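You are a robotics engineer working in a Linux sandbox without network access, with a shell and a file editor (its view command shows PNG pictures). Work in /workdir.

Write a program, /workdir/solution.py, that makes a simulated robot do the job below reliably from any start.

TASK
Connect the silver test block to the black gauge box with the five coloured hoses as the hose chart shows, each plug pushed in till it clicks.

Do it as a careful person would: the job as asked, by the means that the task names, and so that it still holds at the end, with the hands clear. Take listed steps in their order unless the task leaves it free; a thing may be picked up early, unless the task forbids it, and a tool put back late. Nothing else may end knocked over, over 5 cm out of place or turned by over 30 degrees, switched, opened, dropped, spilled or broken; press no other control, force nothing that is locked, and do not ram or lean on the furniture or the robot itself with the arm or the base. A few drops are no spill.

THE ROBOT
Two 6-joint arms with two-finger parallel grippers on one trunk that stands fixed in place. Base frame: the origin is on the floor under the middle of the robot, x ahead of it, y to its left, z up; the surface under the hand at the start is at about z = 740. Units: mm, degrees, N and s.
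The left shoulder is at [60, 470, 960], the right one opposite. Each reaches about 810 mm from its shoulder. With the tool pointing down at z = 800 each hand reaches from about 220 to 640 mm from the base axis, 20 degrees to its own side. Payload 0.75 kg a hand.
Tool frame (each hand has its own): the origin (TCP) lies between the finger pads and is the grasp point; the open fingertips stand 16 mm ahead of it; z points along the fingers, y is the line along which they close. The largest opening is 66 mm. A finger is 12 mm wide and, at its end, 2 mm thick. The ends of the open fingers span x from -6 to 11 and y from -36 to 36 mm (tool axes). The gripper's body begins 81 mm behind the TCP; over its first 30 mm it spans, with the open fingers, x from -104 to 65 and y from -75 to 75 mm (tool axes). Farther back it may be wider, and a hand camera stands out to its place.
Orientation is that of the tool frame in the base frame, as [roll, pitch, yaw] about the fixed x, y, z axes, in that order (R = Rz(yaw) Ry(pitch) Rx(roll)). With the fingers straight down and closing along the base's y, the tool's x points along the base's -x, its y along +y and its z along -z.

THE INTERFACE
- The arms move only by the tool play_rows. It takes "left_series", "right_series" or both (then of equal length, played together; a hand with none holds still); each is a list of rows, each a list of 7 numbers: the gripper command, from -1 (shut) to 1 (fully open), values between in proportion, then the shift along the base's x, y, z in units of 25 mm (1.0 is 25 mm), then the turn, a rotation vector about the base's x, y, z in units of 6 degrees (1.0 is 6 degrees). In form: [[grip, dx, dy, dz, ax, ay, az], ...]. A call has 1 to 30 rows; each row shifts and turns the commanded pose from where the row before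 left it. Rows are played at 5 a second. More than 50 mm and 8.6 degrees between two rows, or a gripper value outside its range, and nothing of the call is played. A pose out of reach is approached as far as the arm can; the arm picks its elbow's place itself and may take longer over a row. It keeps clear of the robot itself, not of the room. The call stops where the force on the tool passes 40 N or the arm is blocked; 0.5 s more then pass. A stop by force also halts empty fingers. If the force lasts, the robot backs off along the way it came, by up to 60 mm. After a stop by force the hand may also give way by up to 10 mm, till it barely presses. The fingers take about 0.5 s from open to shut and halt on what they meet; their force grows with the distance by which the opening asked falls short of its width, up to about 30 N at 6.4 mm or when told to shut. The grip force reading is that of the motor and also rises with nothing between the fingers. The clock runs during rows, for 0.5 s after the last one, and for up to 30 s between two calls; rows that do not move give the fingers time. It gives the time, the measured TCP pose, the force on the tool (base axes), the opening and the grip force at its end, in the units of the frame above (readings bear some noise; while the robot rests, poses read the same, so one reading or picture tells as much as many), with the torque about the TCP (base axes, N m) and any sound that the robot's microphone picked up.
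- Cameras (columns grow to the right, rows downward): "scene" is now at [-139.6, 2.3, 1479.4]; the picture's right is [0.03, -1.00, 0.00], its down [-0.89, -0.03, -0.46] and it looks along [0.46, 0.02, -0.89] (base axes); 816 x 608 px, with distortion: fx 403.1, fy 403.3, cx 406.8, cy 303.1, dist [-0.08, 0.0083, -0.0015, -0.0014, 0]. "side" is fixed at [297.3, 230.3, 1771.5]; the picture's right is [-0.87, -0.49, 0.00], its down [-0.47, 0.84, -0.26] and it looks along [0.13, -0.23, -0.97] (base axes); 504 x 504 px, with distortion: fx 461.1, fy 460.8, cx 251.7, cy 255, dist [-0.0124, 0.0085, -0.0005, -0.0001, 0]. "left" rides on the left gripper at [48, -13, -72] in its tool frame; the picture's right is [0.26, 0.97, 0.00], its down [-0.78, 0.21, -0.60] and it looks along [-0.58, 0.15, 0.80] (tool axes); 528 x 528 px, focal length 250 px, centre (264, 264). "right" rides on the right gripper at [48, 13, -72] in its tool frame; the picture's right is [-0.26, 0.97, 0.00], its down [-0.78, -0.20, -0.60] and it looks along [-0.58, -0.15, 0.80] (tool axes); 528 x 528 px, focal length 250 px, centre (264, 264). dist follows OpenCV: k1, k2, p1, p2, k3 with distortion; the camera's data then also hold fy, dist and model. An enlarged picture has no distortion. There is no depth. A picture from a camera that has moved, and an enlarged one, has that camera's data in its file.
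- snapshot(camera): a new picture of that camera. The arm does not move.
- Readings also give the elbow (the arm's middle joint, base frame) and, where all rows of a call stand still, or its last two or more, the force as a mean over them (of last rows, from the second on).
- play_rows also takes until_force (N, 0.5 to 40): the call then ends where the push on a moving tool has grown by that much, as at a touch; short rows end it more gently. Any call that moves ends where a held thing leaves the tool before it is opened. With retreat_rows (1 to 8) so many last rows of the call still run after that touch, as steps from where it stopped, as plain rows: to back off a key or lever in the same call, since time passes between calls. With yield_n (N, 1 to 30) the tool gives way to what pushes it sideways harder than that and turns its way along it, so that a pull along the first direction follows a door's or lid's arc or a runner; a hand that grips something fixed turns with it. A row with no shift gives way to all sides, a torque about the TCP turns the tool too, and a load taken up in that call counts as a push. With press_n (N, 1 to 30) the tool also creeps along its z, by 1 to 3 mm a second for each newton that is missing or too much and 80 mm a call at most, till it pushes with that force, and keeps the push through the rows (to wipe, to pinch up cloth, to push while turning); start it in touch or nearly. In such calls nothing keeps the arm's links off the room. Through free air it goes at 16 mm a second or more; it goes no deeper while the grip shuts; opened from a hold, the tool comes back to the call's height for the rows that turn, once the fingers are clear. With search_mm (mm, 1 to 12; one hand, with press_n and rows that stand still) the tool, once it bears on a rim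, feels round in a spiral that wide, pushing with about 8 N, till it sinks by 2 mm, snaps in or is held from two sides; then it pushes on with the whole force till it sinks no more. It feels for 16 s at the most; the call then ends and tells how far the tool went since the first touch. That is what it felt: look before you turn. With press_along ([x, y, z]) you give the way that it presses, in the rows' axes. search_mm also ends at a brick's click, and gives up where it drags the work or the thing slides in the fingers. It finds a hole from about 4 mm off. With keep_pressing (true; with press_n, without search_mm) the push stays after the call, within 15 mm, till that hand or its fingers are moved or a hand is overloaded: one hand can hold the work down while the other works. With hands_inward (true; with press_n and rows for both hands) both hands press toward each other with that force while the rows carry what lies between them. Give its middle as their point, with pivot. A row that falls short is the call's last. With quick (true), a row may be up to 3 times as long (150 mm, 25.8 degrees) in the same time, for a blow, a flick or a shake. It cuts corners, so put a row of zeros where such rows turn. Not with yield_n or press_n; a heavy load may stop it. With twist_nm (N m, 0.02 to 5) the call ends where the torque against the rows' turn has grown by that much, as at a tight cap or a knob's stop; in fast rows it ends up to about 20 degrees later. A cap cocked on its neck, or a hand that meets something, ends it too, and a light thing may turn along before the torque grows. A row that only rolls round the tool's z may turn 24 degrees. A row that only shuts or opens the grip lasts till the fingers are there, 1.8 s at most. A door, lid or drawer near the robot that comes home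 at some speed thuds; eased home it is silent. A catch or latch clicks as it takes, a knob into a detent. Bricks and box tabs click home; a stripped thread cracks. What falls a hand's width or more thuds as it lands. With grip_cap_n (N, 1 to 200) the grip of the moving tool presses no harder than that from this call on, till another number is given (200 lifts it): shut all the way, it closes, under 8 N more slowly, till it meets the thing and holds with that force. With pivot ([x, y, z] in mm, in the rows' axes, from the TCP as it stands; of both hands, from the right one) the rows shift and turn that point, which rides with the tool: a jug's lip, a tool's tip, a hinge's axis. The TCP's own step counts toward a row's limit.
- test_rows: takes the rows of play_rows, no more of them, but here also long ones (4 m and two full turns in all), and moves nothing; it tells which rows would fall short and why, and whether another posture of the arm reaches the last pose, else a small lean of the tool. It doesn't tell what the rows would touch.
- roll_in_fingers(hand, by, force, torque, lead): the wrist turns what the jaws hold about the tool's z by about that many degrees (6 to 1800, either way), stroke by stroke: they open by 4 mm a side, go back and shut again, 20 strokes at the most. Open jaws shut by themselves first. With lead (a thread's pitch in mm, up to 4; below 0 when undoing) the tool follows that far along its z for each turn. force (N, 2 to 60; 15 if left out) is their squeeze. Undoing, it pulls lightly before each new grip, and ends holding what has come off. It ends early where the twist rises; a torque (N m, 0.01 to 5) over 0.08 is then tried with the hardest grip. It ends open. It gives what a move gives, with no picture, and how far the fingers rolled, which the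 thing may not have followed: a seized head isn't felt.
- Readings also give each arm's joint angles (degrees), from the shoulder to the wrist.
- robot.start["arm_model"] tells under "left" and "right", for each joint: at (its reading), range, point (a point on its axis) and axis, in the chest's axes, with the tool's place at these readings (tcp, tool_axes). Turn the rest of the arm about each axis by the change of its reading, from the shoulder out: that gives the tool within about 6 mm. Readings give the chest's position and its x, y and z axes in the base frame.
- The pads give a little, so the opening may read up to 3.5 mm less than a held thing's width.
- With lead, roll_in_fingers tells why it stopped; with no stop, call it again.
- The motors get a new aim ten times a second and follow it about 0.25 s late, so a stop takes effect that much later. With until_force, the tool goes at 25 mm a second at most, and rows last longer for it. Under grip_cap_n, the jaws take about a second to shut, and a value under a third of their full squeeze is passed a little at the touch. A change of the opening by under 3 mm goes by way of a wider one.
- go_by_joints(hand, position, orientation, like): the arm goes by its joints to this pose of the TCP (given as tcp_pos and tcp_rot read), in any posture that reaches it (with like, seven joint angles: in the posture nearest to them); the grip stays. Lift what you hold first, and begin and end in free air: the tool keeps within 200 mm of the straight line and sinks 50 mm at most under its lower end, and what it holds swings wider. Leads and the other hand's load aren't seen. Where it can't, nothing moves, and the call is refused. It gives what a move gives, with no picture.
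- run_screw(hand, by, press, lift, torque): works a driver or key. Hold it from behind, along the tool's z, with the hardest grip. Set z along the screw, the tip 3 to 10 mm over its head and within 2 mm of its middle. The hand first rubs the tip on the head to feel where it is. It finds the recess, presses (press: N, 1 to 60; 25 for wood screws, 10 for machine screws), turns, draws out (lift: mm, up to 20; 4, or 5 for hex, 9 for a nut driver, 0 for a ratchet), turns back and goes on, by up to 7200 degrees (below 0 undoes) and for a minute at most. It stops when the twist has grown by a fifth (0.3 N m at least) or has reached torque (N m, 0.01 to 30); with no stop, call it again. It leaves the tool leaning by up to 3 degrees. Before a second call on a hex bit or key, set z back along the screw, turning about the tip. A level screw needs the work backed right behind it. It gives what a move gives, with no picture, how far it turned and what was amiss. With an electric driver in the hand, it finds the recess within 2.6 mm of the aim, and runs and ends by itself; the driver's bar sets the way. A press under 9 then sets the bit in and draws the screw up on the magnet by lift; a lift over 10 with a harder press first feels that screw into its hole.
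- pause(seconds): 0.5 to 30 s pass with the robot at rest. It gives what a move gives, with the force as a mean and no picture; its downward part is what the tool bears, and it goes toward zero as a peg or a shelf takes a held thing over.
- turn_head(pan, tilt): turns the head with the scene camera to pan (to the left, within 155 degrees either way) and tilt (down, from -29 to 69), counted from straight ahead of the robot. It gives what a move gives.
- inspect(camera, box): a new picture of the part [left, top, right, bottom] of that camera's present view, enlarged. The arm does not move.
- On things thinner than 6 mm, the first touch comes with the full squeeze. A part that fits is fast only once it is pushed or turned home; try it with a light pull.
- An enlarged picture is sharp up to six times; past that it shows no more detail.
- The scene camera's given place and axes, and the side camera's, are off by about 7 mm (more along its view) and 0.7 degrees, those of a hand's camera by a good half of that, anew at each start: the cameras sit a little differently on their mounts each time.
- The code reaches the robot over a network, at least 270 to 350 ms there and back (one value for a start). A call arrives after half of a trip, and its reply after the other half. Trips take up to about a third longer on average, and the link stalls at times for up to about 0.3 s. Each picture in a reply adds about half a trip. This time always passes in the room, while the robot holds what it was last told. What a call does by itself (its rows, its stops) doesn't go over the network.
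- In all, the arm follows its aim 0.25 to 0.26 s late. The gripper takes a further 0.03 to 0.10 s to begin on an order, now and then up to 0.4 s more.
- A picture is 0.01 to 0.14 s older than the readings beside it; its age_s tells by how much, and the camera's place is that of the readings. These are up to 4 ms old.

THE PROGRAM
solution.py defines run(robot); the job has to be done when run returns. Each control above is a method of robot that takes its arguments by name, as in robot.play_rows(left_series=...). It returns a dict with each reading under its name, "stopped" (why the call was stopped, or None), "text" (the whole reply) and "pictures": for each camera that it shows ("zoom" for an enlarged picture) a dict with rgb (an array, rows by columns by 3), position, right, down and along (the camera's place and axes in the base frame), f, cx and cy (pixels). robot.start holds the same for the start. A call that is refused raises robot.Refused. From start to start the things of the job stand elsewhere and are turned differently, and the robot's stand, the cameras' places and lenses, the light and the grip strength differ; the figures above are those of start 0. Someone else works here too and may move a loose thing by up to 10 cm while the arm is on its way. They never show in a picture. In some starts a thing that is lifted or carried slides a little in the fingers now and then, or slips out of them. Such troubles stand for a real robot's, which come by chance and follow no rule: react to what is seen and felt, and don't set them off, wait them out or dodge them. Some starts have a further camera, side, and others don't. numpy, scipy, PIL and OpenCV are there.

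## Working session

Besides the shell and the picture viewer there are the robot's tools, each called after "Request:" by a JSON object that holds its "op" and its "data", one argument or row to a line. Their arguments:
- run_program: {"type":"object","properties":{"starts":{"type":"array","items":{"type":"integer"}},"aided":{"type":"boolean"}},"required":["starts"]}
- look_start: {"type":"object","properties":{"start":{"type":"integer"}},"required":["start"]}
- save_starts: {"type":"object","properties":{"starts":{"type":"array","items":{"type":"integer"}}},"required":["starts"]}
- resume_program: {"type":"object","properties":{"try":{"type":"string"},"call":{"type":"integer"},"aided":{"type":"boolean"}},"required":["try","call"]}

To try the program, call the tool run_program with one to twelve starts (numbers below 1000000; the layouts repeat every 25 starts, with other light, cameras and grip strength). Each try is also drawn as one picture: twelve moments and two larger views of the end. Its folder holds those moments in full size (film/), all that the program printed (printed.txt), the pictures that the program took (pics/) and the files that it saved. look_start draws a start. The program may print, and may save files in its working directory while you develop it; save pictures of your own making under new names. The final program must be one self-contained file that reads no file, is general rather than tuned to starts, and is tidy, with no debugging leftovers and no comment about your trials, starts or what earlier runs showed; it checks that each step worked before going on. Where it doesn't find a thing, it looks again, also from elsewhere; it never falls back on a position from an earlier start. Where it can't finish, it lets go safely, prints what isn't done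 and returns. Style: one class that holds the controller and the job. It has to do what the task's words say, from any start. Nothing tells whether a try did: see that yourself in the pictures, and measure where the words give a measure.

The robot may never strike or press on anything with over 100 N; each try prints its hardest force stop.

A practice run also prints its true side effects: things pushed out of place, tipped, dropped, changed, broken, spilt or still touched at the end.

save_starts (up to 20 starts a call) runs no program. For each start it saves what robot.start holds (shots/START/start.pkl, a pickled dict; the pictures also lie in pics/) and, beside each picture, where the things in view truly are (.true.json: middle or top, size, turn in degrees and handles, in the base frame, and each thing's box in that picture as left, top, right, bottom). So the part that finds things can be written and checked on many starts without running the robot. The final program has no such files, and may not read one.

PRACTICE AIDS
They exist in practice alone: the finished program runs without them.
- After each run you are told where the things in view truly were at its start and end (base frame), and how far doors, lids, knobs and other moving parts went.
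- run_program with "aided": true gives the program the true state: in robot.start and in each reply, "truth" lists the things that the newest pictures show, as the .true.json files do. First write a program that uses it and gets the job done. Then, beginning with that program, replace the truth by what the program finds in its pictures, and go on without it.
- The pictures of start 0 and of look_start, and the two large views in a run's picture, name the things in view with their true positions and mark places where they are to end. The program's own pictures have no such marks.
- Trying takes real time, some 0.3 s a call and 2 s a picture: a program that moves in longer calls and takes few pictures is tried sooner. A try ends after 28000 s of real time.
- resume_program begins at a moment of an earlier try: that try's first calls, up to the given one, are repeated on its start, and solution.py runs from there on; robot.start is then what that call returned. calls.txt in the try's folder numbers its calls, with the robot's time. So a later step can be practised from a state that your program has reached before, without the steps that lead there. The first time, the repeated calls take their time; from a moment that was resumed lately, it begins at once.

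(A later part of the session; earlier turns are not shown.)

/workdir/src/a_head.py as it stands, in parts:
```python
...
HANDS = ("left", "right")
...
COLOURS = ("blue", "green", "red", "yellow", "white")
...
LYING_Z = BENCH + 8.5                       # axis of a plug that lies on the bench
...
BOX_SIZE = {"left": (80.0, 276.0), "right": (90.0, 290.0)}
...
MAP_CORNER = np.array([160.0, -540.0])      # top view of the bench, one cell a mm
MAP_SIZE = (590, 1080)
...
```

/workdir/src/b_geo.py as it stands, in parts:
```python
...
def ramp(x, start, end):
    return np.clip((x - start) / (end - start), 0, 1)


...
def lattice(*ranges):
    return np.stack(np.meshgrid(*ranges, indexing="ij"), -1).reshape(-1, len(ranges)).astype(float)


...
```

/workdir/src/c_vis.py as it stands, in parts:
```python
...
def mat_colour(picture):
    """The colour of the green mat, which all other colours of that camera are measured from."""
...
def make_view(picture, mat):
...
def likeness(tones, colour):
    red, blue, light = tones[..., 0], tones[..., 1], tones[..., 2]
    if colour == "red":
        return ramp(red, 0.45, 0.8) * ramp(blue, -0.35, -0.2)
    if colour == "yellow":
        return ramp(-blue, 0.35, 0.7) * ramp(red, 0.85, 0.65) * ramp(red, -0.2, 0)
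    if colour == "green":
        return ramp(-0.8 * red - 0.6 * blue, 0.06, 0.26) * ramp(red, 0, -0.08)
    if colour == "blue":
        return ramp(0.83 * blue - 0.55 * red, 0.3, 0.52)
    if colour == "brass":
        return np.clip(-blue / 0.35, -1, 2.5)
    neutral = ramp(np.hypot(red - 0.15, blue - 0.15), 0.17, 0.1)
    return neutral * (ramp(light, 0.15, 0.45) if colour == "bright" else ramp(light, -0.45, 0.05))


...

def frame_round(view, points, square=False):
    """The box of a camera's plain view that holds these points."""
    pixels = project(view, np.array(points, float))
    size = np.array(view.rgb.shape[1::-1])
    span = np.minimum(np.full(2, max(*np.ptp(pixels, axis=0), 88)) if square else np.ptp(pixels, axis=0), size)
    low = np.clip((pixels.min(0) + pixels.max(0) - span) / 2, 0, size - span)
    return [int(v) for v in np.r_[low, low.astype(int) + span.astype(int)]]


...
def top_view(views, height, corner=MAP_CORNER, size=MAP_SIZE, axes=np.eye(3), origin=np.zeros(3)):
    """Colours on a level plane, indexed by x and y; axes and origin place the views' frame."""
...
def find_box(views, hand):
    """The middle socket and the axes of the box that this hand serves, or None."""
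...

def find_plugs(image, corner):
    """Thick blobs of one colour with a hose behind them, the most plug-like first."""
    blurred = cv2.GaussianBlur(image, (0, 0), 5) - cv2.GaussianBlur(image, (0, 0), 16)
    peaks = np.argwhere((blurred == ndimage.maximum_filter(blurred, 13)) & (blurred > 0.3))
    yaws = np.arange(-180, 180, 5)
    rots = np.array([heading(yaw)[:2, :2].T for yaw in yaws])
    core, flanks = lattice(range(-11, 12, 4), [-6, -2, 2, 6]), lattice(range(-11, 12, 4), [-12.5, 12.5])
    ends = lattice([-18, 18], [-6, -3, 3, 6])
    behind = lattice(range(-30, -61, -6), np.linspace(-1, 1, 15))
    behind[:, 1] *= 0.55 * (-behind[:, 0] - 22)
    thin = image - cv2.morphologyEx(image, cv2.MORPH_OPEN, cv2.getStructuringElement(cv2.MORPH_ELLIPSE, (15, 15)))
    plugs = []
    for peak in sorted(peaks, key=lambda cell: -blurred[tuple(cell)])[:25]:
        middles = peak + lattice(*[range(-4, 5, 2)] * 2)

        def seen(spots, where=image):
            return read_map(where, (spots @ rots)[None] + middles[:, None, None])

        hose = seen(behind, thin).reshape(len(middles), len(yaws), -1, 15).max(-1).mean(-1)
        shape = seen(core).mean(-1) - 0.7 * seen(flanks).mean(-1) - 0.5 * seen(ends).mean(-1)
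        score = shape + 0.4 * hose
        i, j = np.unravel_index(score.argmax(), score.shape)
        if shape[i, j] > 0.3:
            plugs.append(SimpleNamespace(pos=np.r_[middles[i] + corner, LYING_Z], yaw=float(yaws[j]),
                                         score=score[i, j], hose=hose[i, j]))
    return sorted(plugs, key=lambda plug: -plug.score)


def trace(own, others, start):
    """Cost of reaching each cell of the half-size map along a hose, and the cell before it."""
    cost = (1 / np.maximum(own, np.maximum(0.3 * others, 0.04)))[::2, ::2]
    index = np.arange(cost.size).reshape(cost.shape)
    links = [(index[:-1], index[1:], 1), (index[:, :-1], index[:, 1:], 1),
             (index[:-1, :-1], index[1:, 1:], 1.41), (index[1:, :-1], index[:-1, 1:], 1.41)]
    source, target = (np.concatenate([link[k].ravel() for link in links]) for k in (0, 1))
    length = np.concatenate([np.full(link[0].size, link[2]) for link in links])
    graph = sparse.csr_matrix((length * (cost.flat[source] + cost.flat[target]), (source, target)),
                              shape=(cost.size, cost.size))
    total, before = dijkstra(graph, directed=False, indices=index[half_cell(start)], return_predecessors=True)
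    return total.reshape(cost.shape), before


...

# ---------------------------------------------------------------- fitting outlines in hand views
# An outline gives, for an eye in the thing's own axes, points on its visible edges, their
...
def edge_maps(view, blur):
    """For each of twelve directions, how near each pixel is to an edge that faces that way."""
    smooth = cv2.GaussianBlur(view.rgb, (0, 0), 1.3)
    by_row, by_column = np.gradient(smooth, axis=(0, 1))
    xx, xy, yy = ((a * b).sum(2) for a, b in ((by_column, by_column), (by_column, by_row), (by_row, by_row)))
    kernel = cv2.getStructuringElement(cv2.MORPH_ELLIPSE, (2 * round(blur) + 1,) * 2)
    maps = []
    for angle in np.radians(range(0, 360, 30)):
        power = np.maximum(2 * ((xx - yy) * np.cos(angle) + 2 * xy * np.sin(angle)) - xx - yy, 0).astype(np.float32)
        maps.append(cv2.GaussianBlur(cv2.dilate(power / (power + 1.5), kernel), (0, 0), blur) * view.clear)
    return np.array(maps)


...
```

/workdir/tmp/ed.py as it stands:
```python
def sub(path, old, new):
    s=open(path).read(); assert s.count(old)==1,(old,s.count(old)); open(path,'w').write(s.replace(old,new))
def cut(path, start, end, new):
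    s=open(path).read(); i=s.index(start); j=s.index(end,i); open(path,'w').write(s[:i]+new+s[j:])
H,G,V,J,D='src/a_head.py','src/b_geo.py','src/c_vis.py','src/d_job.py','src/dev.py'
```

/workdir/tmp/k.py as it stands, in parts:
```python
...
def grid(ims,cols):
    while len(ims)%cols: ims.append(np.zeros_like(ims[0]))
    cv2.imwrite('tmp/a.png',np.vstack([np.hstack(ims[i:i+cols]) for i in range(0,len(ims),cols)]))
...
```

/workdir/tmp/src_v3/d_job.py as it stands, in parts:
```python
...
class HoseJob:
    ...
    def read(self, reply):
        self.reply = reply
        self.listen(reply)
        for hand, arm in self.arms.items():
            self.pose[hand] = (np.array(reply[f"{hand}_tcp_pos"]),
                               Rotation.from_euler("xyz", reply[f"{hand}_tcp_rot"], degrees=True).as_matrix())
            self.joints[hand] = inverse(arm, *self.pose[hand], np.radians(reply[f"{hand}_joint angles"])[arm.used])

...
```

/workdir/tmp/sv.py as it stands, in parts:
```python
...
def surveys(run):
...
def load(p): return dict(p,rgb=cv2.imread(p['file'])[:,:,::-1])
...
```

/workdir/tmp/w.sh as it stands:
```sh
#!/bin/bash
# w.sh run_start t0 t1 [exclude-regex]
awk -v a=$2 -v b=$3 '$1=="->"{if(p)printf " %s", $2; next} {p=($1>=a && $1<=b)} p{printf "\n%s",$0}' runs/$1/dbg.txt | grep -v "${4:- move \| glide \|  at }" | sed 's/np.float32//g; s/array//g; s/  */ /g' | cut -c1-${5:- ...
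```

View /workdir/tmp/a.png

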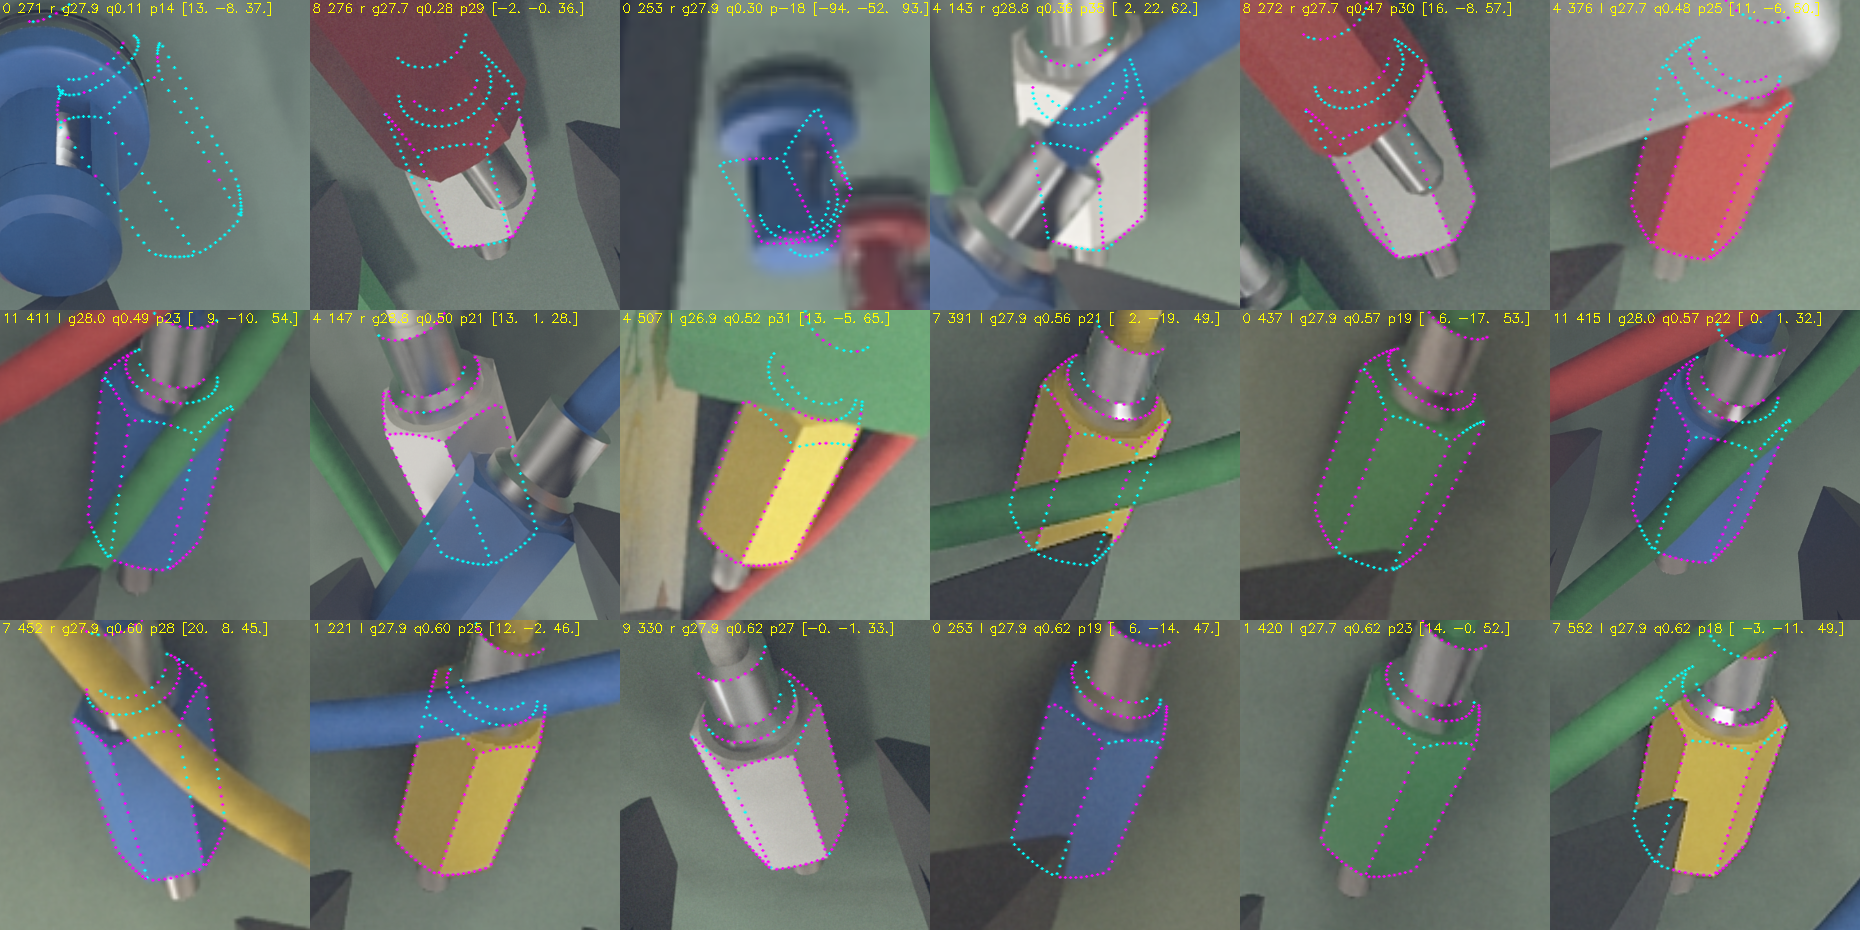

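```bash
cd /workdir && ls runs/024_start7/film | head -20; tmp/w.sh 024_start7 383 403 "xxx" 200; python3 tmp/sv.py 2 800 024_start7:383,444; cp tmp/a.png tmp/b.png; python3 - <<'E'
import cv2,glob,numpy as np
f=sorted(glob.glob('/workdir/runs/024_start7/film/*'))
a=cv2.imread('/workdir/tmp/b.png')
ims=[cv2.resize(cv2.imread(x),(533,400)) for x in (f[3],f[6],f[8])]
print(cv2.imread(f[3]).shape)
r=np.hstack(ims); r=cv2.resize(r,(a.shape[1],400))
cv2.imwrite('/workdir/tmp/a.png',np.vstack([a,r]))
E
```

```text
00_0s.png
01_24s.png
02_61s.png
03_84s.png
04_108s.png
05_155s.png
06_192s.png
07_266s.png
08_329s.png
09_412s.png
10_568s.png
11_605s.png

383.1 move left [300 470 980] err [ 3.4 -1.6 13.9] [ 0.64 -1.48 0.49]
383.1 move right [ 300 -470 980] err [ 1.2 3.9 17.3] [-0.08 -1.91 -0.58]
383.1 box left [574.75 177.75] 10.50 1.32 1.87
383.1 box right [ 587.75 -128.75] -0.45 1.06 1.18
383.1 hose blue 44 [('left', ([418., 296.]), 95.0, (1.4)), ('right', ([ 504., -247.]), -100.0, (1.39))]
383.1 hose yellow 50 [('left', ([481., 225.]), 90.0, (1.38)), ('right', ([ 519., -327.]), -90.0, (1.36))]
383.1 ==== connect yellow
390.8 move left [473.05 196.4 808.5 ] err [-2.75 2.4 -9.6 ] [ 1.5 0.81 -0.12]
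390.8 move right [ 505.72 -307.31 808.5 ] err [ -4.02 -3.99 -11.8 ] [-0.91 1.38 0.33]
390.8 spot left [(([15.95, 12.9 ]), 80.0, (0.95), (0.83))]
390.8 lying left [488.63 219.2 753.3 ] [-0.37 -3.8 4.8 ] yaw 83.20 q 0.45 o085
390.8 spot right [(([-2.72, 4.21]), -90.0, (1.33), (0.83))]
390.8 lying right [ 503.62 -314.47 747.42] [ 0.62 2.53 -1.08] yaw -94.15 q 0.75 o086
394.8 move left [487.23 207.46 782.64] err [-4.33 -2.36 -1.54] [-0.23 0.58 -0.05]
394.8 move right [ 504.4 -303.71 777.1 ] err [1.2 1.81 0.3 ] [-0.2 0.01 -0.15]
394.8 lying left [486.84 217.76 752.1 ] [-1.79 -1.45 -1.2 ] yaw 83.50 q 0.64 o087
394.8 lying right [ 503.19 -315.05 746.49] [-0.43 -0.58 -0.92] yaw -94.52 q 0.69 o088
398.9 move left [486.42 214.09 763.17] err [ 1.78 -2.09 5.23] [-0.57 -0.58 -0.49]
398.9 move right [ 503.45 -311.76 757.63] err [-1.05 -1.44 0.07] [-0.11 -0.08 0.36]
398.9 down [('left', [0.0, -3.8, 8.4]), ('right', [1.6, 1.8, 3.7])]
401.9 STOPPED stopped in row 4 (left hand): the held thing left the tool; the commanded pose is now the measured one
401.9 EMPTY left 0.00
401.9 held right [ 3.16 -0.5 10.62] pitch 21.13 yaw -0.31 q 0.34 gap 15.80 o089
(400, 640, 3)
```

View /workdir/tmp/a.png

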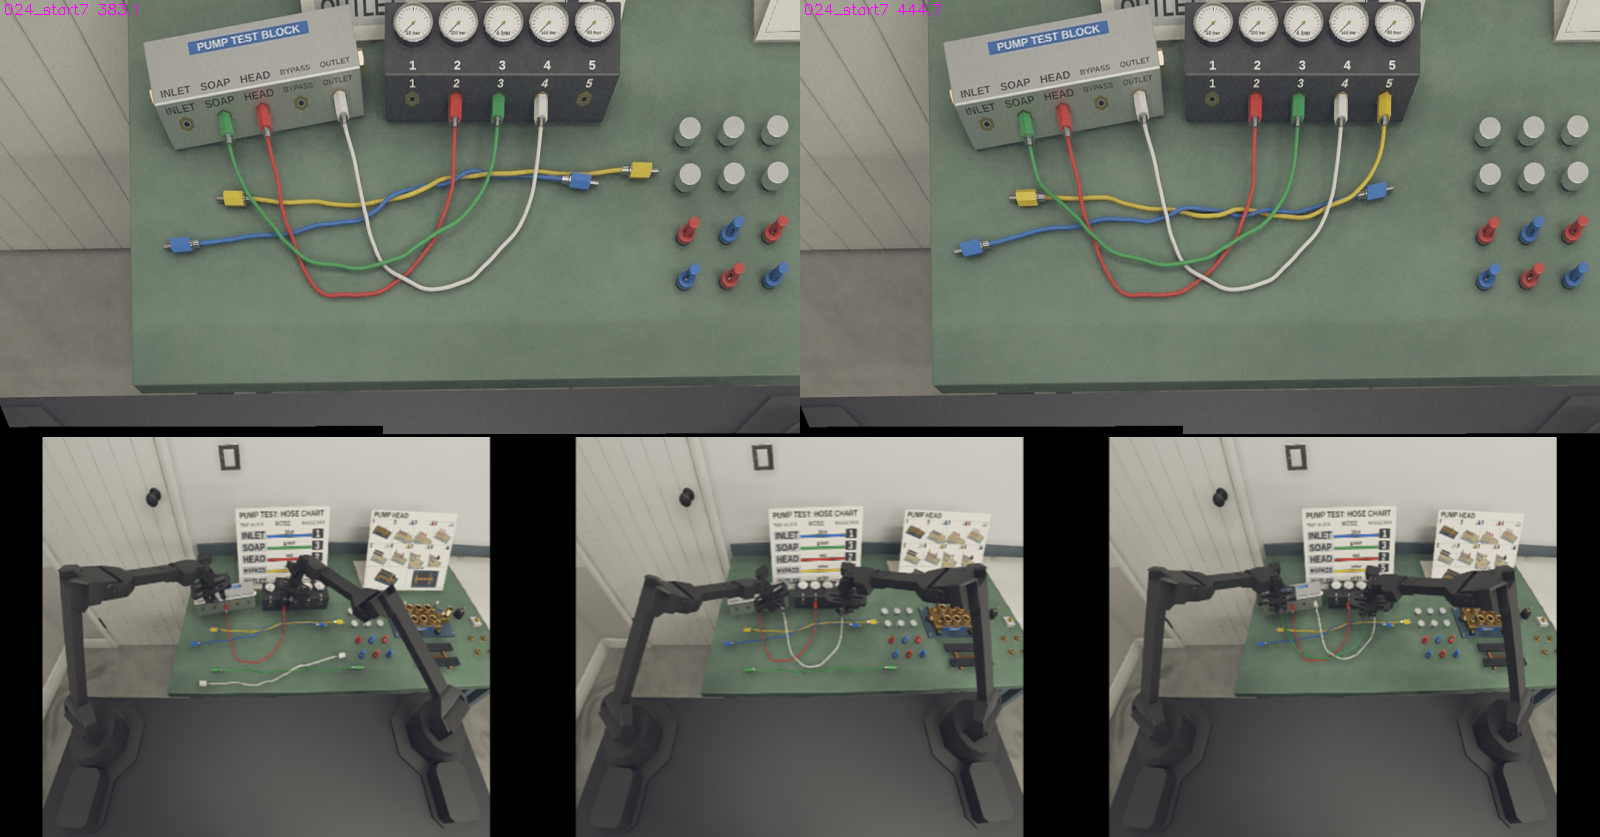

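```bash
cd /workdir && ls runs/024_start1/pics | sed 's/^[0-9]*_//' | sort | uniq -c; ls runs/02[0-3]_start0/pics runs/01[5-9]_start0/pics runs/025_start0/pics | grep -v json | grep -v zoom | tr '\n' ' '
```

```text
      2 left.json
      2 left.png
      3 right.json
      3 right.png
      2 scene.json
      2 scene.png
      1 side.json
      1 side.png
     80 zoom.json
     80 zoom.png
runs/015_start0/pics:  runs/016_start0/pics: 000_left.png 000_right.png 000_scene.png 000_side.png  runs/017_start0/pics: 000_left.png 000_right.png 000_scene.png 000_side.png  runs/018_start0/pics: 000_left.png 000_right.png 000_scene.png 000_side.png  runs/019_start0/pics: 000_left.png 000_right.png 000_scene.png 000_side.png 002_left.png 003_right.png 007_scene.png  runs/020_start0/pics: 080_side.png 083_scene.png 086_left.png  runs/021_start0/pics: 000_left.png 000_right.png 000_scene.png 000_side.png 002_scene.png  runs/022_start0/pics: 000_left.png 000_right.png 000_scene.png 000_side.png 005_right.png 009_right.png 012_right.png  runs/023_start0/pics: 000_left.png 000_right.png 000_scene.png 000_side.png 002_left.png 003_right.png 007_scene.png  runs/025_start0/pics: 000_left.png 000_right.png 000_scene.png 000_side.png 002_left.png 003_right.png 
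```

```bash
cd /workdir && python3 - <<'E'
import cv2,numpy as np
fs=['runs/020_start0/pics/086_left.png','runs/022_start0/pics/005_right.png','runs/022_start0/pics/012_right.png']
cv2.imwrite('tmp/a.png',np.hstack([np.clip(255*(cv2.imread(f)/255)**0.7,0,255).astype('uint8') for f in fs]))
E
```

```text
(no output)
```

View /workdir/tmp/a.png

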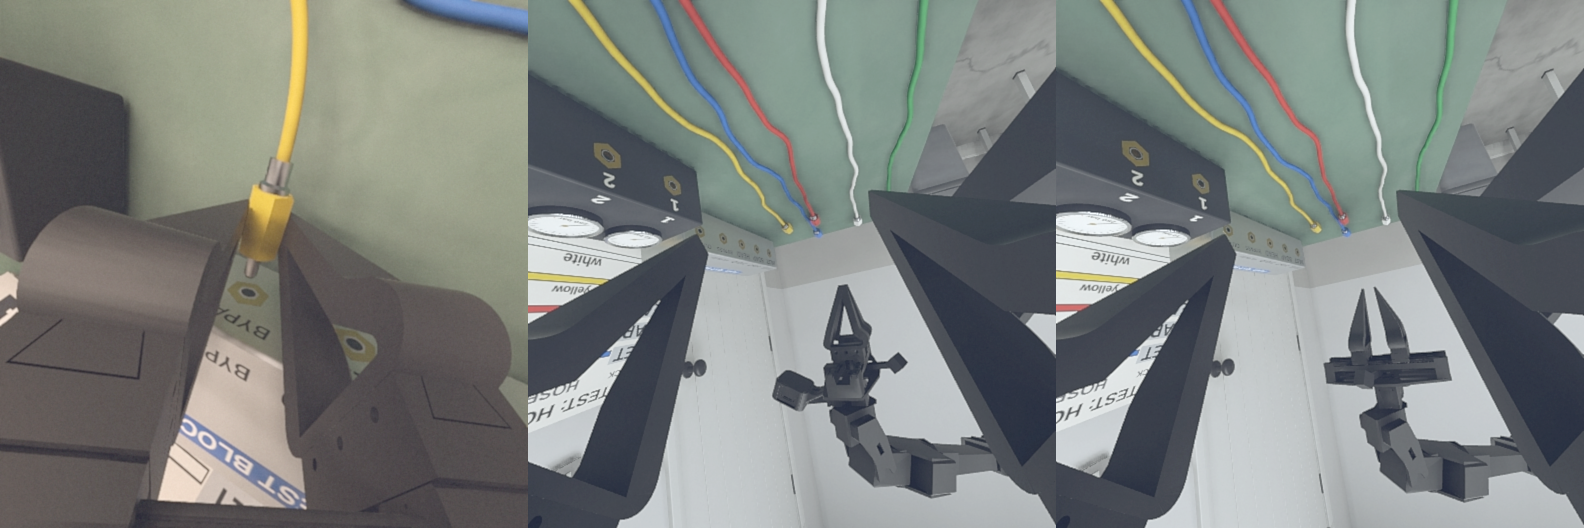

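```bash
cd /workdir
cat > tmp/sv2.py <<'E'
# cache all surveys of runs: tones top view + boxes
exec(open('tmp/sv.py').read().split("if __name__")[0])
import os
os.makedirs('tmp/sc',exist_ok=True)
for d in sorted(glob.glob(f'runs/{sys.argv[1]}_start*'))[int(sys.argv[2])::2]:
    run=d[5:]; mat=None
    for t,P in surveys(run):
        P=[load(p) for p in P]
        if len(P)<2: continue
        if mat is None: mat=mat_colour(P[1])
        V=[make_view(p,mat) for p in P]
        boxes={h:find_box(V,h) for h in HANDS}
        for v in V: v.rgb=v.rgb.astype('uint8'); v.tones=v.tones.astype('float16'); v.clear=None
        pickle.dump((V,boxes),open(f'tmp/sc/{run}_{t:04.0f}.pkl','wb'))
E
(python3 tmp/sv2.py 024 0 & python3 tmp/sv2.py 024 1; wait); du -sh tmp/sc; df -h /workdir | tail -1
cat > tmp/sv3.py <<'E'
exec(open('tmp/k.py').read())
def cached(f):
    V,boxes=pickle.load(open(f,'rb'))
    for v in V: v.rgb=v.rgb.astype('float32'); v.tones=v.tones.astype('float32'); v.clear=np.ones(v.rgb.shape[:2],np.float32)
    return V,boxes
E
python3 - <<'E'
exec(open('tmp/sv3.py').read())
for f in sorted(glob.glob('tmp/sc/024_start3_*'))[:4]:
    V,b=cached(f); T=top_view(V,LYING_Z); m=likeness(T,'yellow')
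    P=find_plugs(m,MAP_CORNER); print(f,[(p.pos[:2],p.yaw,round(p.score,2),round(p.hose,2)) for p in P[:5]])
E
grep " hose yellow" runs/024_start3/dbg.txt | cut -c1-200
```

```text
552M	tmp/sc
/dev/vda        252G  3.4G   78G   5% /
tmp/sc/024_start3_0011.pkl [(array([390., 334.]), 90.0, np.float32(1.4), np.float32(1.0)), (array([680.,  85.]), 85.0, np.float32(1.01), np.float32(0.97)), (array([ 709., -100.]), -95.0, np.float32(1.01), np.float32(1.0)), (array([687.,  42.]), 85.0, np.float32(0.89), np.float32(0.99)), (array([703., -62.]), -95.0, np.float32(0.88), np.float32(0.99))]
tmp/sc/024_start3_0111.pkl [(array([ 709., -100.]), -95.0, np.float32(1.01), np.float32(1.0)), (array([680.,  85.]), 85.0, np.float32(1.01), np.float32(0.96)), (array([389., 329.]), 100.0, np.float32(0.9), np.float32(1.0)), (array([696., -21.]), 115.0, np.float32(0.89), np.float32(1.0)), (array([700., -39.]), -65.0, np.float32(0.88), np.float32(1.0))]
tmp/sc/024_start3_0207.pkl [(array([680.,  85.]), 115.0, np.float32(1.02), np.float32(0.98)), (array([ 709., -100.]), -95.0, np.float32(1.01), np.float32(1.0)), (array([687.,  43.]), 85.0, np.float32(0.89), np.float32(1.0)), (array([389., 329.]), 100.0, np.float32(0.89), np.float32(1.0)), (array([703., -63.]), -95.0, np.float32(0.88), np.float32(1.0))]
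tmp/sc/024_start3_0308.pkl [(array([680.,  85.]), 115.0, np.float32(1.02), np.float32(0.98)), (array([ 709., -100.]), -95.0, np.float32(1.0), np.float32(0.99)), (array([686.,  49.]), 85.0, np.float32(0.9), np.float32(0.99)), (array([696., -20.]), 115.0, np.float32(0.88), np.float32(0.99)), (array([691.,  18.]), -65.0, np.float32(0.88), np.float32(0.99))]
 10.7 hose yellow 0 [('left', array([390., 334.]), 90.0, np.float32(1.4))]
111.0 hose yellow 0 []
206.8 hose yellow 0 []
307.9 hose yellow 0 []
398.9 hose yellow 0 []
```

```bash
cd /workdir && python3 - <<'E'
exec(open('tmp/sv3.py').read())
V,b=cached('tmp/sc/024_start3_0011.pkl'); T=top_view(V,LYING_Z); m=likeness(T,'yellow')
print(b)
print(T[225:238:2,322:342:4].round(2).reshape(7,-1))
print(m[222:241:2,312:352:2].round(1))
E
```

```text
{'left': namespace(pos=array([424.75, 229.25, 776.  ]), axes=array([[ 1. , -0.1,  0. ],
       [ 0.1,  1. ,  0. ],
       [ 0. ,  0. ,  1. ]])), 'right': namespace(pos=array([440.75, -74.25, 776.  ]), axes=array([[ 0.99,  0.13,  0.  ],
       [-0.13,  0.99, -0.  ],
       [-0.  ,  0.  ,  1.  ]]))}
[[ 0.2  -0.49 -0.22  0.29 -1.08  0.26  0.28 -1.1   0.26  0.29 -1.11  0.26  0.29 -1.1   0.26]
 [ 0.24 -0.59  0.05  0.28 -0.96  0.31  0.28 -0.99  0.3   0.29 -1.    0.3   0.28 -0.99  0.3 ]
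 [ 0.23 -0.42  0.37  0.24 -0.54  0.49  0.24 -0.55  0.48  0.25 -0.56  0.48  0.25 -0.55  0.48]
 [ 0.22 -0.35  0.51  0.23 -0.44  0.53  0.23 -0.45  0.52  0.23 -0.46  0.52  0.24 -0.46  0.52]
 [ 0.22 -0.37  0.52  0.23 -0.45  0.52  0.23 -0.44  0.53  0.23 -0.46  0.52  0.23 -0.46  0.52]
 [ 0.22 -0.4   0.52  0.23 -0.45  0.53  0.23 -0.45  0.53  0.23 -0.46  0.52  0.23 -0.46  0.52]
 [ 0.23 -0.42  0.51  0.24 -0.47  0.52  0.24 -0.47  0.52  0.24 -0.5   0.51  0.24 -0.49  0.52]]
[[0.  0.  0.  0.  0.  0.  0.1 0.7 0.9 0.9 0.9 1.  1.  1.  0.9 0.9 0.9 0.8 0.2 0. ]
 [0.  0.  0.  0.  0.  0.  1.  1.  1.  1.  1.  1.  1.  1.  1.  1.  1.  1.  0.7 0. ]
 [0.  0.  0.  0.  0.  0.7 1.  1.  1.  1.  1.  1.  1.  1.  1.  1.  1.  1.  0.7 0. ]
 [0.  0.  0.  0.  0.  0.5 1.  1.  1.  1.  1.  1.  1.  1.  1.  1.  1.  0.8 0.  0. ]
 [0.  0.  0.  0.  0.  0.  0.3 0.3 0.3 0.4 0.4 0.4 0.4 0.4 0.3 0.3 0.2 0.  0.  0. ]
 [0.  0.  0.  0.  0.  0.  0.3 0.3 0.3 0.3 0.3 0.3 0.3 0.3 0.3 0.3 0.1 0.  0.  0. ]
 [0.  0.  0.  0.  0.  0.1 0.3 0.3 0.3 0.3 0.3 0.3 0.3 0.3 0.3 0.3 0.1 0.  0.  0. ]
 [0.  0.  0.  0.  0.  0.2 0.3 0.3 0.3 0.3 0.3 0.3 0.3 0.3 0.3 0.3 0.2 0.  0.  0. ]
 [0.  0.  0.  0.  0.  0.3 0.5 0.6 0.6 0.6 0.6 0.7 0.7 0.7 0.6 0.6 0.5 0.5 0.  0. ]
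 [0.  0.  0.  0.  0.  1.  1.  1.  1.  1.  1.  1.  1.  1.  1.  1.  1.  0.8 0.  0. ]]
```

```bash
cd /workdir && python3 - <<'E'
exec(open('tmp/ed.py').read())
sub(V,"return ramp(-blue, 0.35, 0.7) * ramp(red, 0.85, 0.65)","return ramp(-blue, 0.22, 0.45) * ramp(red, 0.85, 0.65)")
E
cat > tmp/sv4.py <<'E'
exec(open('tmp/sv3.py').read())
def free_of(b):
    cells = lattice(*map(range, MAP_SIZE)) + MAP_CORNER
    free = cells[:, 0] < 720
    for hand, box in b.items():
        depth, width = ((cells - box.pos[:2]) @ box.axes[:2, :2]).T
        free &= (depth < -3) | (abs(width) > BOX_SIZE[hand][1] / 2 + 5)
    return free.reshape(MAP_SIZE)
seen=set()
for f in sorted(glob.glob('tmp/sc/024_*')):
    r=f.split('_')[1]
    if r in seen: continue
    seen.add(r); V,b=cached(f); T=top_view(V,LYING_Z); F=free_of(b); line=r
    for c in COLOURS:
        P=find_plugs(likeness(T,c)*F,MAP_CORNER); line+=' | '+c[0]+' '+' '.join('%.2f'%p.score for p in P[:3])
        if len(P)>2 and P[2].score>0.95: line+=str(P[2].pos[:2])
    print(line)
E
python3 tmp/sv4.py
```

```text
start0 | b 1.40 1.38 0.84 | g 1.40 1.40 0.83 | r 1.40 1.40 0.88 | y 1.20 1.13 0.95[ 452. -282.] | w 1.33 1.26 0.81
start10 | b 1.40 1.31 0.89 | g 1.40 1.40 0.83 | r 1.40 1.29 0.87 | y 1.16 1.09 0.91 | w 1.31 1.19 0.82
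start11 | b 1.40 1.40 0.89 | g 1.40 1.39 0.84 | r 1.40 1.40 0.87 | y 1.32 1.22 0.90 | w 1.34 1.27 1.22[709. 124.]
start1 | b 1.40 1.40 0.89 | g 1.40 1.37 0.83 | r 1.39 1.39 0.86 | y 1.22 1.20 0.94 | w 1.29 1.17 0.80
start2 | b 1.40 1.40 0.92 | g 1.40 1.16 0.90 | r 1.40 1.40 0.88 | y 1.32 1.31 0.86 | w 1.37 1.29 0.80
start3 | b 1.40 1.28 0.96[ 297. -429.] | g 1.40 1.40 0.83 | r 1.40 1.30 0.96[ 297. -372.] | y 1.31 1.30 0.88 | w 1.33 1.32 0.99[528. 386.]
start4 | b 1.40 1.40 0.93 | g 1.39 1.39 0.89 | r 1.40 1.35 0.87 | y 1.14 0.97 0.90 | w 1.31 1.24 0.94
start5 | b 1.39 1.38 0.85 | g 1.39 1.39 0.82 | r 1.40 1.40 0.86 | y 1.16 1.13 0.91 | w 1.30 1.23 0.97[ 710. -212.]
start6 | b 1.40 1.40 0.96[ 306. -296.] | g 1.40 1.40 0.84 | r 1.40 1.39 0.91 | y 1.14 1.12 0.95 | w 1.39 1.28 0.84
start7 | b 1.40 1.40 0.85 | g 1.37 1.36 0.87 | r 1.40 1.39 0.88 | y 1.30 1.11 0.92 | w 1.36 1.28 0.83
start8 | b 1.40 1.40 0.96[ 299. -327.] | g 1.40 1.40 0.82 | r 1.40 1.40 0.97[ 300. -383.] | y 1.31 1.13 0.89 | w 1.35 1.30 1.06[627. 374.]
start9 | b 1.40 1.40 0.94 | g 1.40 1.40 0.84 | r 1.40 1.39 0.88 | y 1.40 1.40 0.84 | w 1.30 1.30 0.87
```

```bash
cd /workdir && python3 - <<'E'
exec(open('tmp/ed.py').read())
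sub(V,"return ramp(-blue, 0.22, 0.45) * ramp(red, 0.85, 0.65)","return ramp(-blue, 0.33, 0.65) * ramp(red, 0.85, 0.65)")
sub(V,'''    blurred = cv2.GaussianBlur(image, (0, 0), 5) -''','''    thin = thin_parts(image)
    image = cv2.morphologyEx(image, cv2.MORPH_CLOSE, disc(6))
    blurred = cv2.GaussianBlur(image, (0, 0), 5) -''')
sub(V,'''    thin = image - cv2.morphologyEx(image, cv2.MORPH_OPEN, cv2.getStructuringElement(cv2.MORPH_ELLIPSE, (15, 15)))\n''','')
sub(V,'def find_plugs(','''def thin_parts(image):
    return image - cv2.morphologyEx(image, cv2.MORPH_OPEN, disc(7))


def find_plugs(''')
sub(V,"    kernel = cv2.getStructuringElement(cv2.MORPH_ELLIPSE, (2 * round(blur) + 1,) * 2)\n","")
sub(V,"cv2.dilate(power / (power + 1.5), kernel)","cv2.dilate(power / (power + 1.5), disc(blur))")
sub(V,"def frame_round(",'''def disc(radius):
    return cv2.getStructuringElement(cv2.MORPH_ELLIPSE, (2 * round(radius) + 1,) * 2)


def frame_round(''')
E
python3 tmp/sv4.py
```

```text
start0 | b 1.40 1.33 0.88 | g 1.34 1.33 0.80 | r 1.37 1.35 0.90 | y 1.33 1.30 0.83 | w 1.14 1.13 0.81
start10 | b 1.37 1.36 0.95 | g 1.32 1.29 0.81 | r 1.38 1.34 0.90 | y 1.34 1.22 0.83 | w 1.26 1.11 0.81
start11 | b 1.40 1.34 0.99[ 373. -265.] | g 1.38 1.25 0.81 | r 1.40 1.30 0.89 | y 1.35 1.28 0.82 | w 1.22 1.19 1.17[349. 404.]
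start1 | b 1.40 1.36 0.90 | g 1.37 1.34 0.80 | r 1.40 1.36 0.86 | y 1.34 1.33 0.82 | w 1.17 1.07 0.89
start2 | b 1.39 1.34 0.98[ 317. -327.] | g 1.39 1.15 0.90 | r 1.39 1.39 0.89 | y 1.37 1.31 0.84 | w 1.20 1.20 0.79
start3 | b 1.37 1.33 0.99[ 297. -316.] | g 1.33 1.33 0.77 | r 1.36 1.35 0.98[ 297. -372.] | y 1.34 1.33 0.83 | w 1.23 1.18 0.99[528. 386.]
start4 | b 1.40 1.31 0.97[ 373. -284.] | g 1.33 1.28 0.84 | r 1.40 1.29 0.88 | y 1.28 0.82 0.80 | w 1.15 1.13 0.94
start5 | b 1.38 1.28 0.86 | g 1.33 1.29 0.80 | r 1.39 1.34 0.88 | y 1.32 1.28 0.82 | w 1.15 1.09 0.90
start6 | b 1.40 1.33 0.99[ 306. -296.] | g 1.38 1.27 0.83 | r 1.39 1.35 0.93 | y 1.33 1.29 0.83 | w 1.22 1.17 0.84
start7 | b 1.39 1.37 0.86 | g 1.29 1.29 0.85 | r 1.38 1.35 0.87 | y 1.39 1.32 0.82 | w 1.26 1.11 0.83
start8 | b 1.40 1.34 0.97[ 300. -326.] | g 1.36 1.35 0.77 | r 1.38 1.38 0.97[ 300. -384.] | y 1.38 1.16 0.79 | w 1.21 1.21 1.06[627. 374.]
start9 | b 1.39 1.39 0.97[ 301. -388.] | g 1.35 1.33 0.80 | r 1.39 1.35 0.90 | y 1.39 1.35 0.83 | w 1.21 1.17 1.02[309. 190.]
```

```bash
cd /workdir && python3 - <<'E'
exec(open('tmp/ed.py').read())
sub(V,"image = cv2.morphologyEx(image, cv2.MORPH_CLOSE, disc(6))","image = (image + cv2.morphologyEx(image, cv2.MORPH_CLOSE, disc(6))) / 2")
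cut(V,"def trace(","# ---------------------------------------------------------------- fitting",'''def cell_of(places):
    """Map indices of places on the bench."""
    cells = np.clip(np.round(np.asarray(places)[..., :2] - MAP_CORNER), 0, np.array(MAP_SIZE) - 1)
    return tuple(np.moveaxis(cells.astype(int), -1, 0))


def trace_hose(seen, hidden):
    """The longest course along what is seen of a hose, passing where it may lie hidden."""
    seen, hidden = seen[::2, ::2], hidden[::2, ::2]
    cost = np.where(seen > 0.45, 2 - seen, np.where(hidden, 3.0, 30.0))
    index = np.arange(cost.size).reshape(cost.shape)
    links = [(index[:-1], index[1:], 1), (index[:, :-1], index[:, 1:], 1),
             (index[:-1, :-1], index[1:, 1:], 1.41), (index[1:, :-1], index[:-1, 1:], 1.41)]
    source, target = (np.concatenate([link[k].ravel() for link in links]) for k in (0, 1))
    length = np.concatenate([np.full(link[0].size, link[2]) for link in links])
    graph = sparse.csr_matrix((length * (cost.flat[source] + cost.flat[target]), (source, target)),
                              shape=(cost.size, cost.size))
    pieces, count = ndimage.label(seen > 0.45, np.ones((3, 3)))
    if not count:
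        return np.zeros((0, 2))
    end = np.flatnonzero(pieces == 1 + np.bincount(pieces.ravel())[1:].argmax())[0]
    for _ in range(3):
        total, before = dijkstra(graph, directed=False, indices=end, return_predecessors=True, limit=2000)
        gain, reached = np.zeros(cost.size), np.flatnonzero(np.isfinite(total))
        for cell in reached[np.argsort(total[reached])[1:]]:
            gain[cell] = gain[before[cell]] + (1 if cost.flat[cell] < 2 else -0.07 * cost.flat[cell])
        end = gain.argmax()
    chain = [end]
    while before[chain[-1]] >= 0:
        chain.append(before[chain[-1]])
    course = 2.0 * np.transpose(np.unravel_index(chain, cost.shape)) + MAP_CORNER
    return ndimage.uniform_filter1d(course, 5, axis=0, mode="nearest")


def map_bench(views, boxes):
    """Where each colour lies on the open bench, where a hose may lie hidden, and what is bare mat."""
    tones = top_view(views, LYING_Z)
    bare = (np.hypot(tones[..., 0], tones[..., 1]) < 0.09) & tones.any(2)
    pieces = ndimage.label(cv2.morphologyEx(bare.astype(np.uint8), cv2.MORPH_OPEN, disc(6)))[0]
    mat = np.isin(pieces, 1 + np.flatnonzero(np.bincount(pieces.ravel())[1:] > 5000))
    bench = cv2.fillConvexPoly(np.zeros(MAP_SIZE, np.uint8), cv2.convexHull(np.argwhere(mat)[:, ::-1].astype(np.int32)), 1) > 0
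    places = lattice(*map(range, MAP_SIZE)).reshape(*MAP_SIZE, 2) + MAP_CORNER
    hidden = ~bench
    for hand, box in boxes.items():
        depth, width = np.moveaxis((places - box.pos[:2]) @ box.axes[:2, :2], -1, 0)
        beyond = abs(width) - BOX_SIZE[hand][1] / 2
        hidden |= (depth > -3) & (beyond < 3)
        bench &= (depth < 125) | (beyond > 150)
    maps = {colour: likeness(tones, colour) * (bench & ~hidden) for colour in COLOURS}
    return SimpleNamespace(maps=maps, hidden=hidden | (bench & ~bare), bare=bare & bench)


''')
E
cat > tmp/sv5.py <<'E'
exec(open('tmp/sv3.py').read())
fs=sorted(glob.glob('tmp/sc/'+sys.argv[1]))[int(sys.argv[2])::int(sys.argv[3])][:12]
ims=[]
for f in fs:
    V,b=cached(f); t0=time.time(); B=map_bench(V,b)
    for v in V: v.tones=v.rgb
    im=np.ascontiguousarray(np.clip(top_view(V,LYING_Z)*0.6,0,255).astype('uint8')); line=f[7:-4]
    im[B.hidden&(im.max(2)>=0),2]+=40
    for c,rgb in zip(COLOURS,((60,120,255),(0,255,0),(255,0,0),(255,255,0),(255,255,255))):
        R=trace_hose(thin_parts(B.maps[c]),B.hidden)
        if len(R)<2: continue
        cv2.polylines(im,[(R-MAP_CORNER)[:,::-1].astype(np.int32)],False,rgb,2)
        for e in (R[0],R[-1]): cv2.circle(im,tuple((e-MAP_CORNER)[::-1].astype(int).tolist()),7,rgb,2)
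        line+=' %s%.0f'%(c[0],np.linalg.norm(np.diff(R,axis=0),axis=1).sum())
    im=cv2.resize(im[::-1,::-1,::-1],(640,350),interpolation=cv2.INTER_AREA); cv2.putText(im,line,(3,14),0,0.5,(255,0,255)); ims.append(im)
print(time.time()-t0); grid(ims,3)
E
python3 tmp/sv5.py "024*" 1 6
```

```text
1.9813694953918457
```

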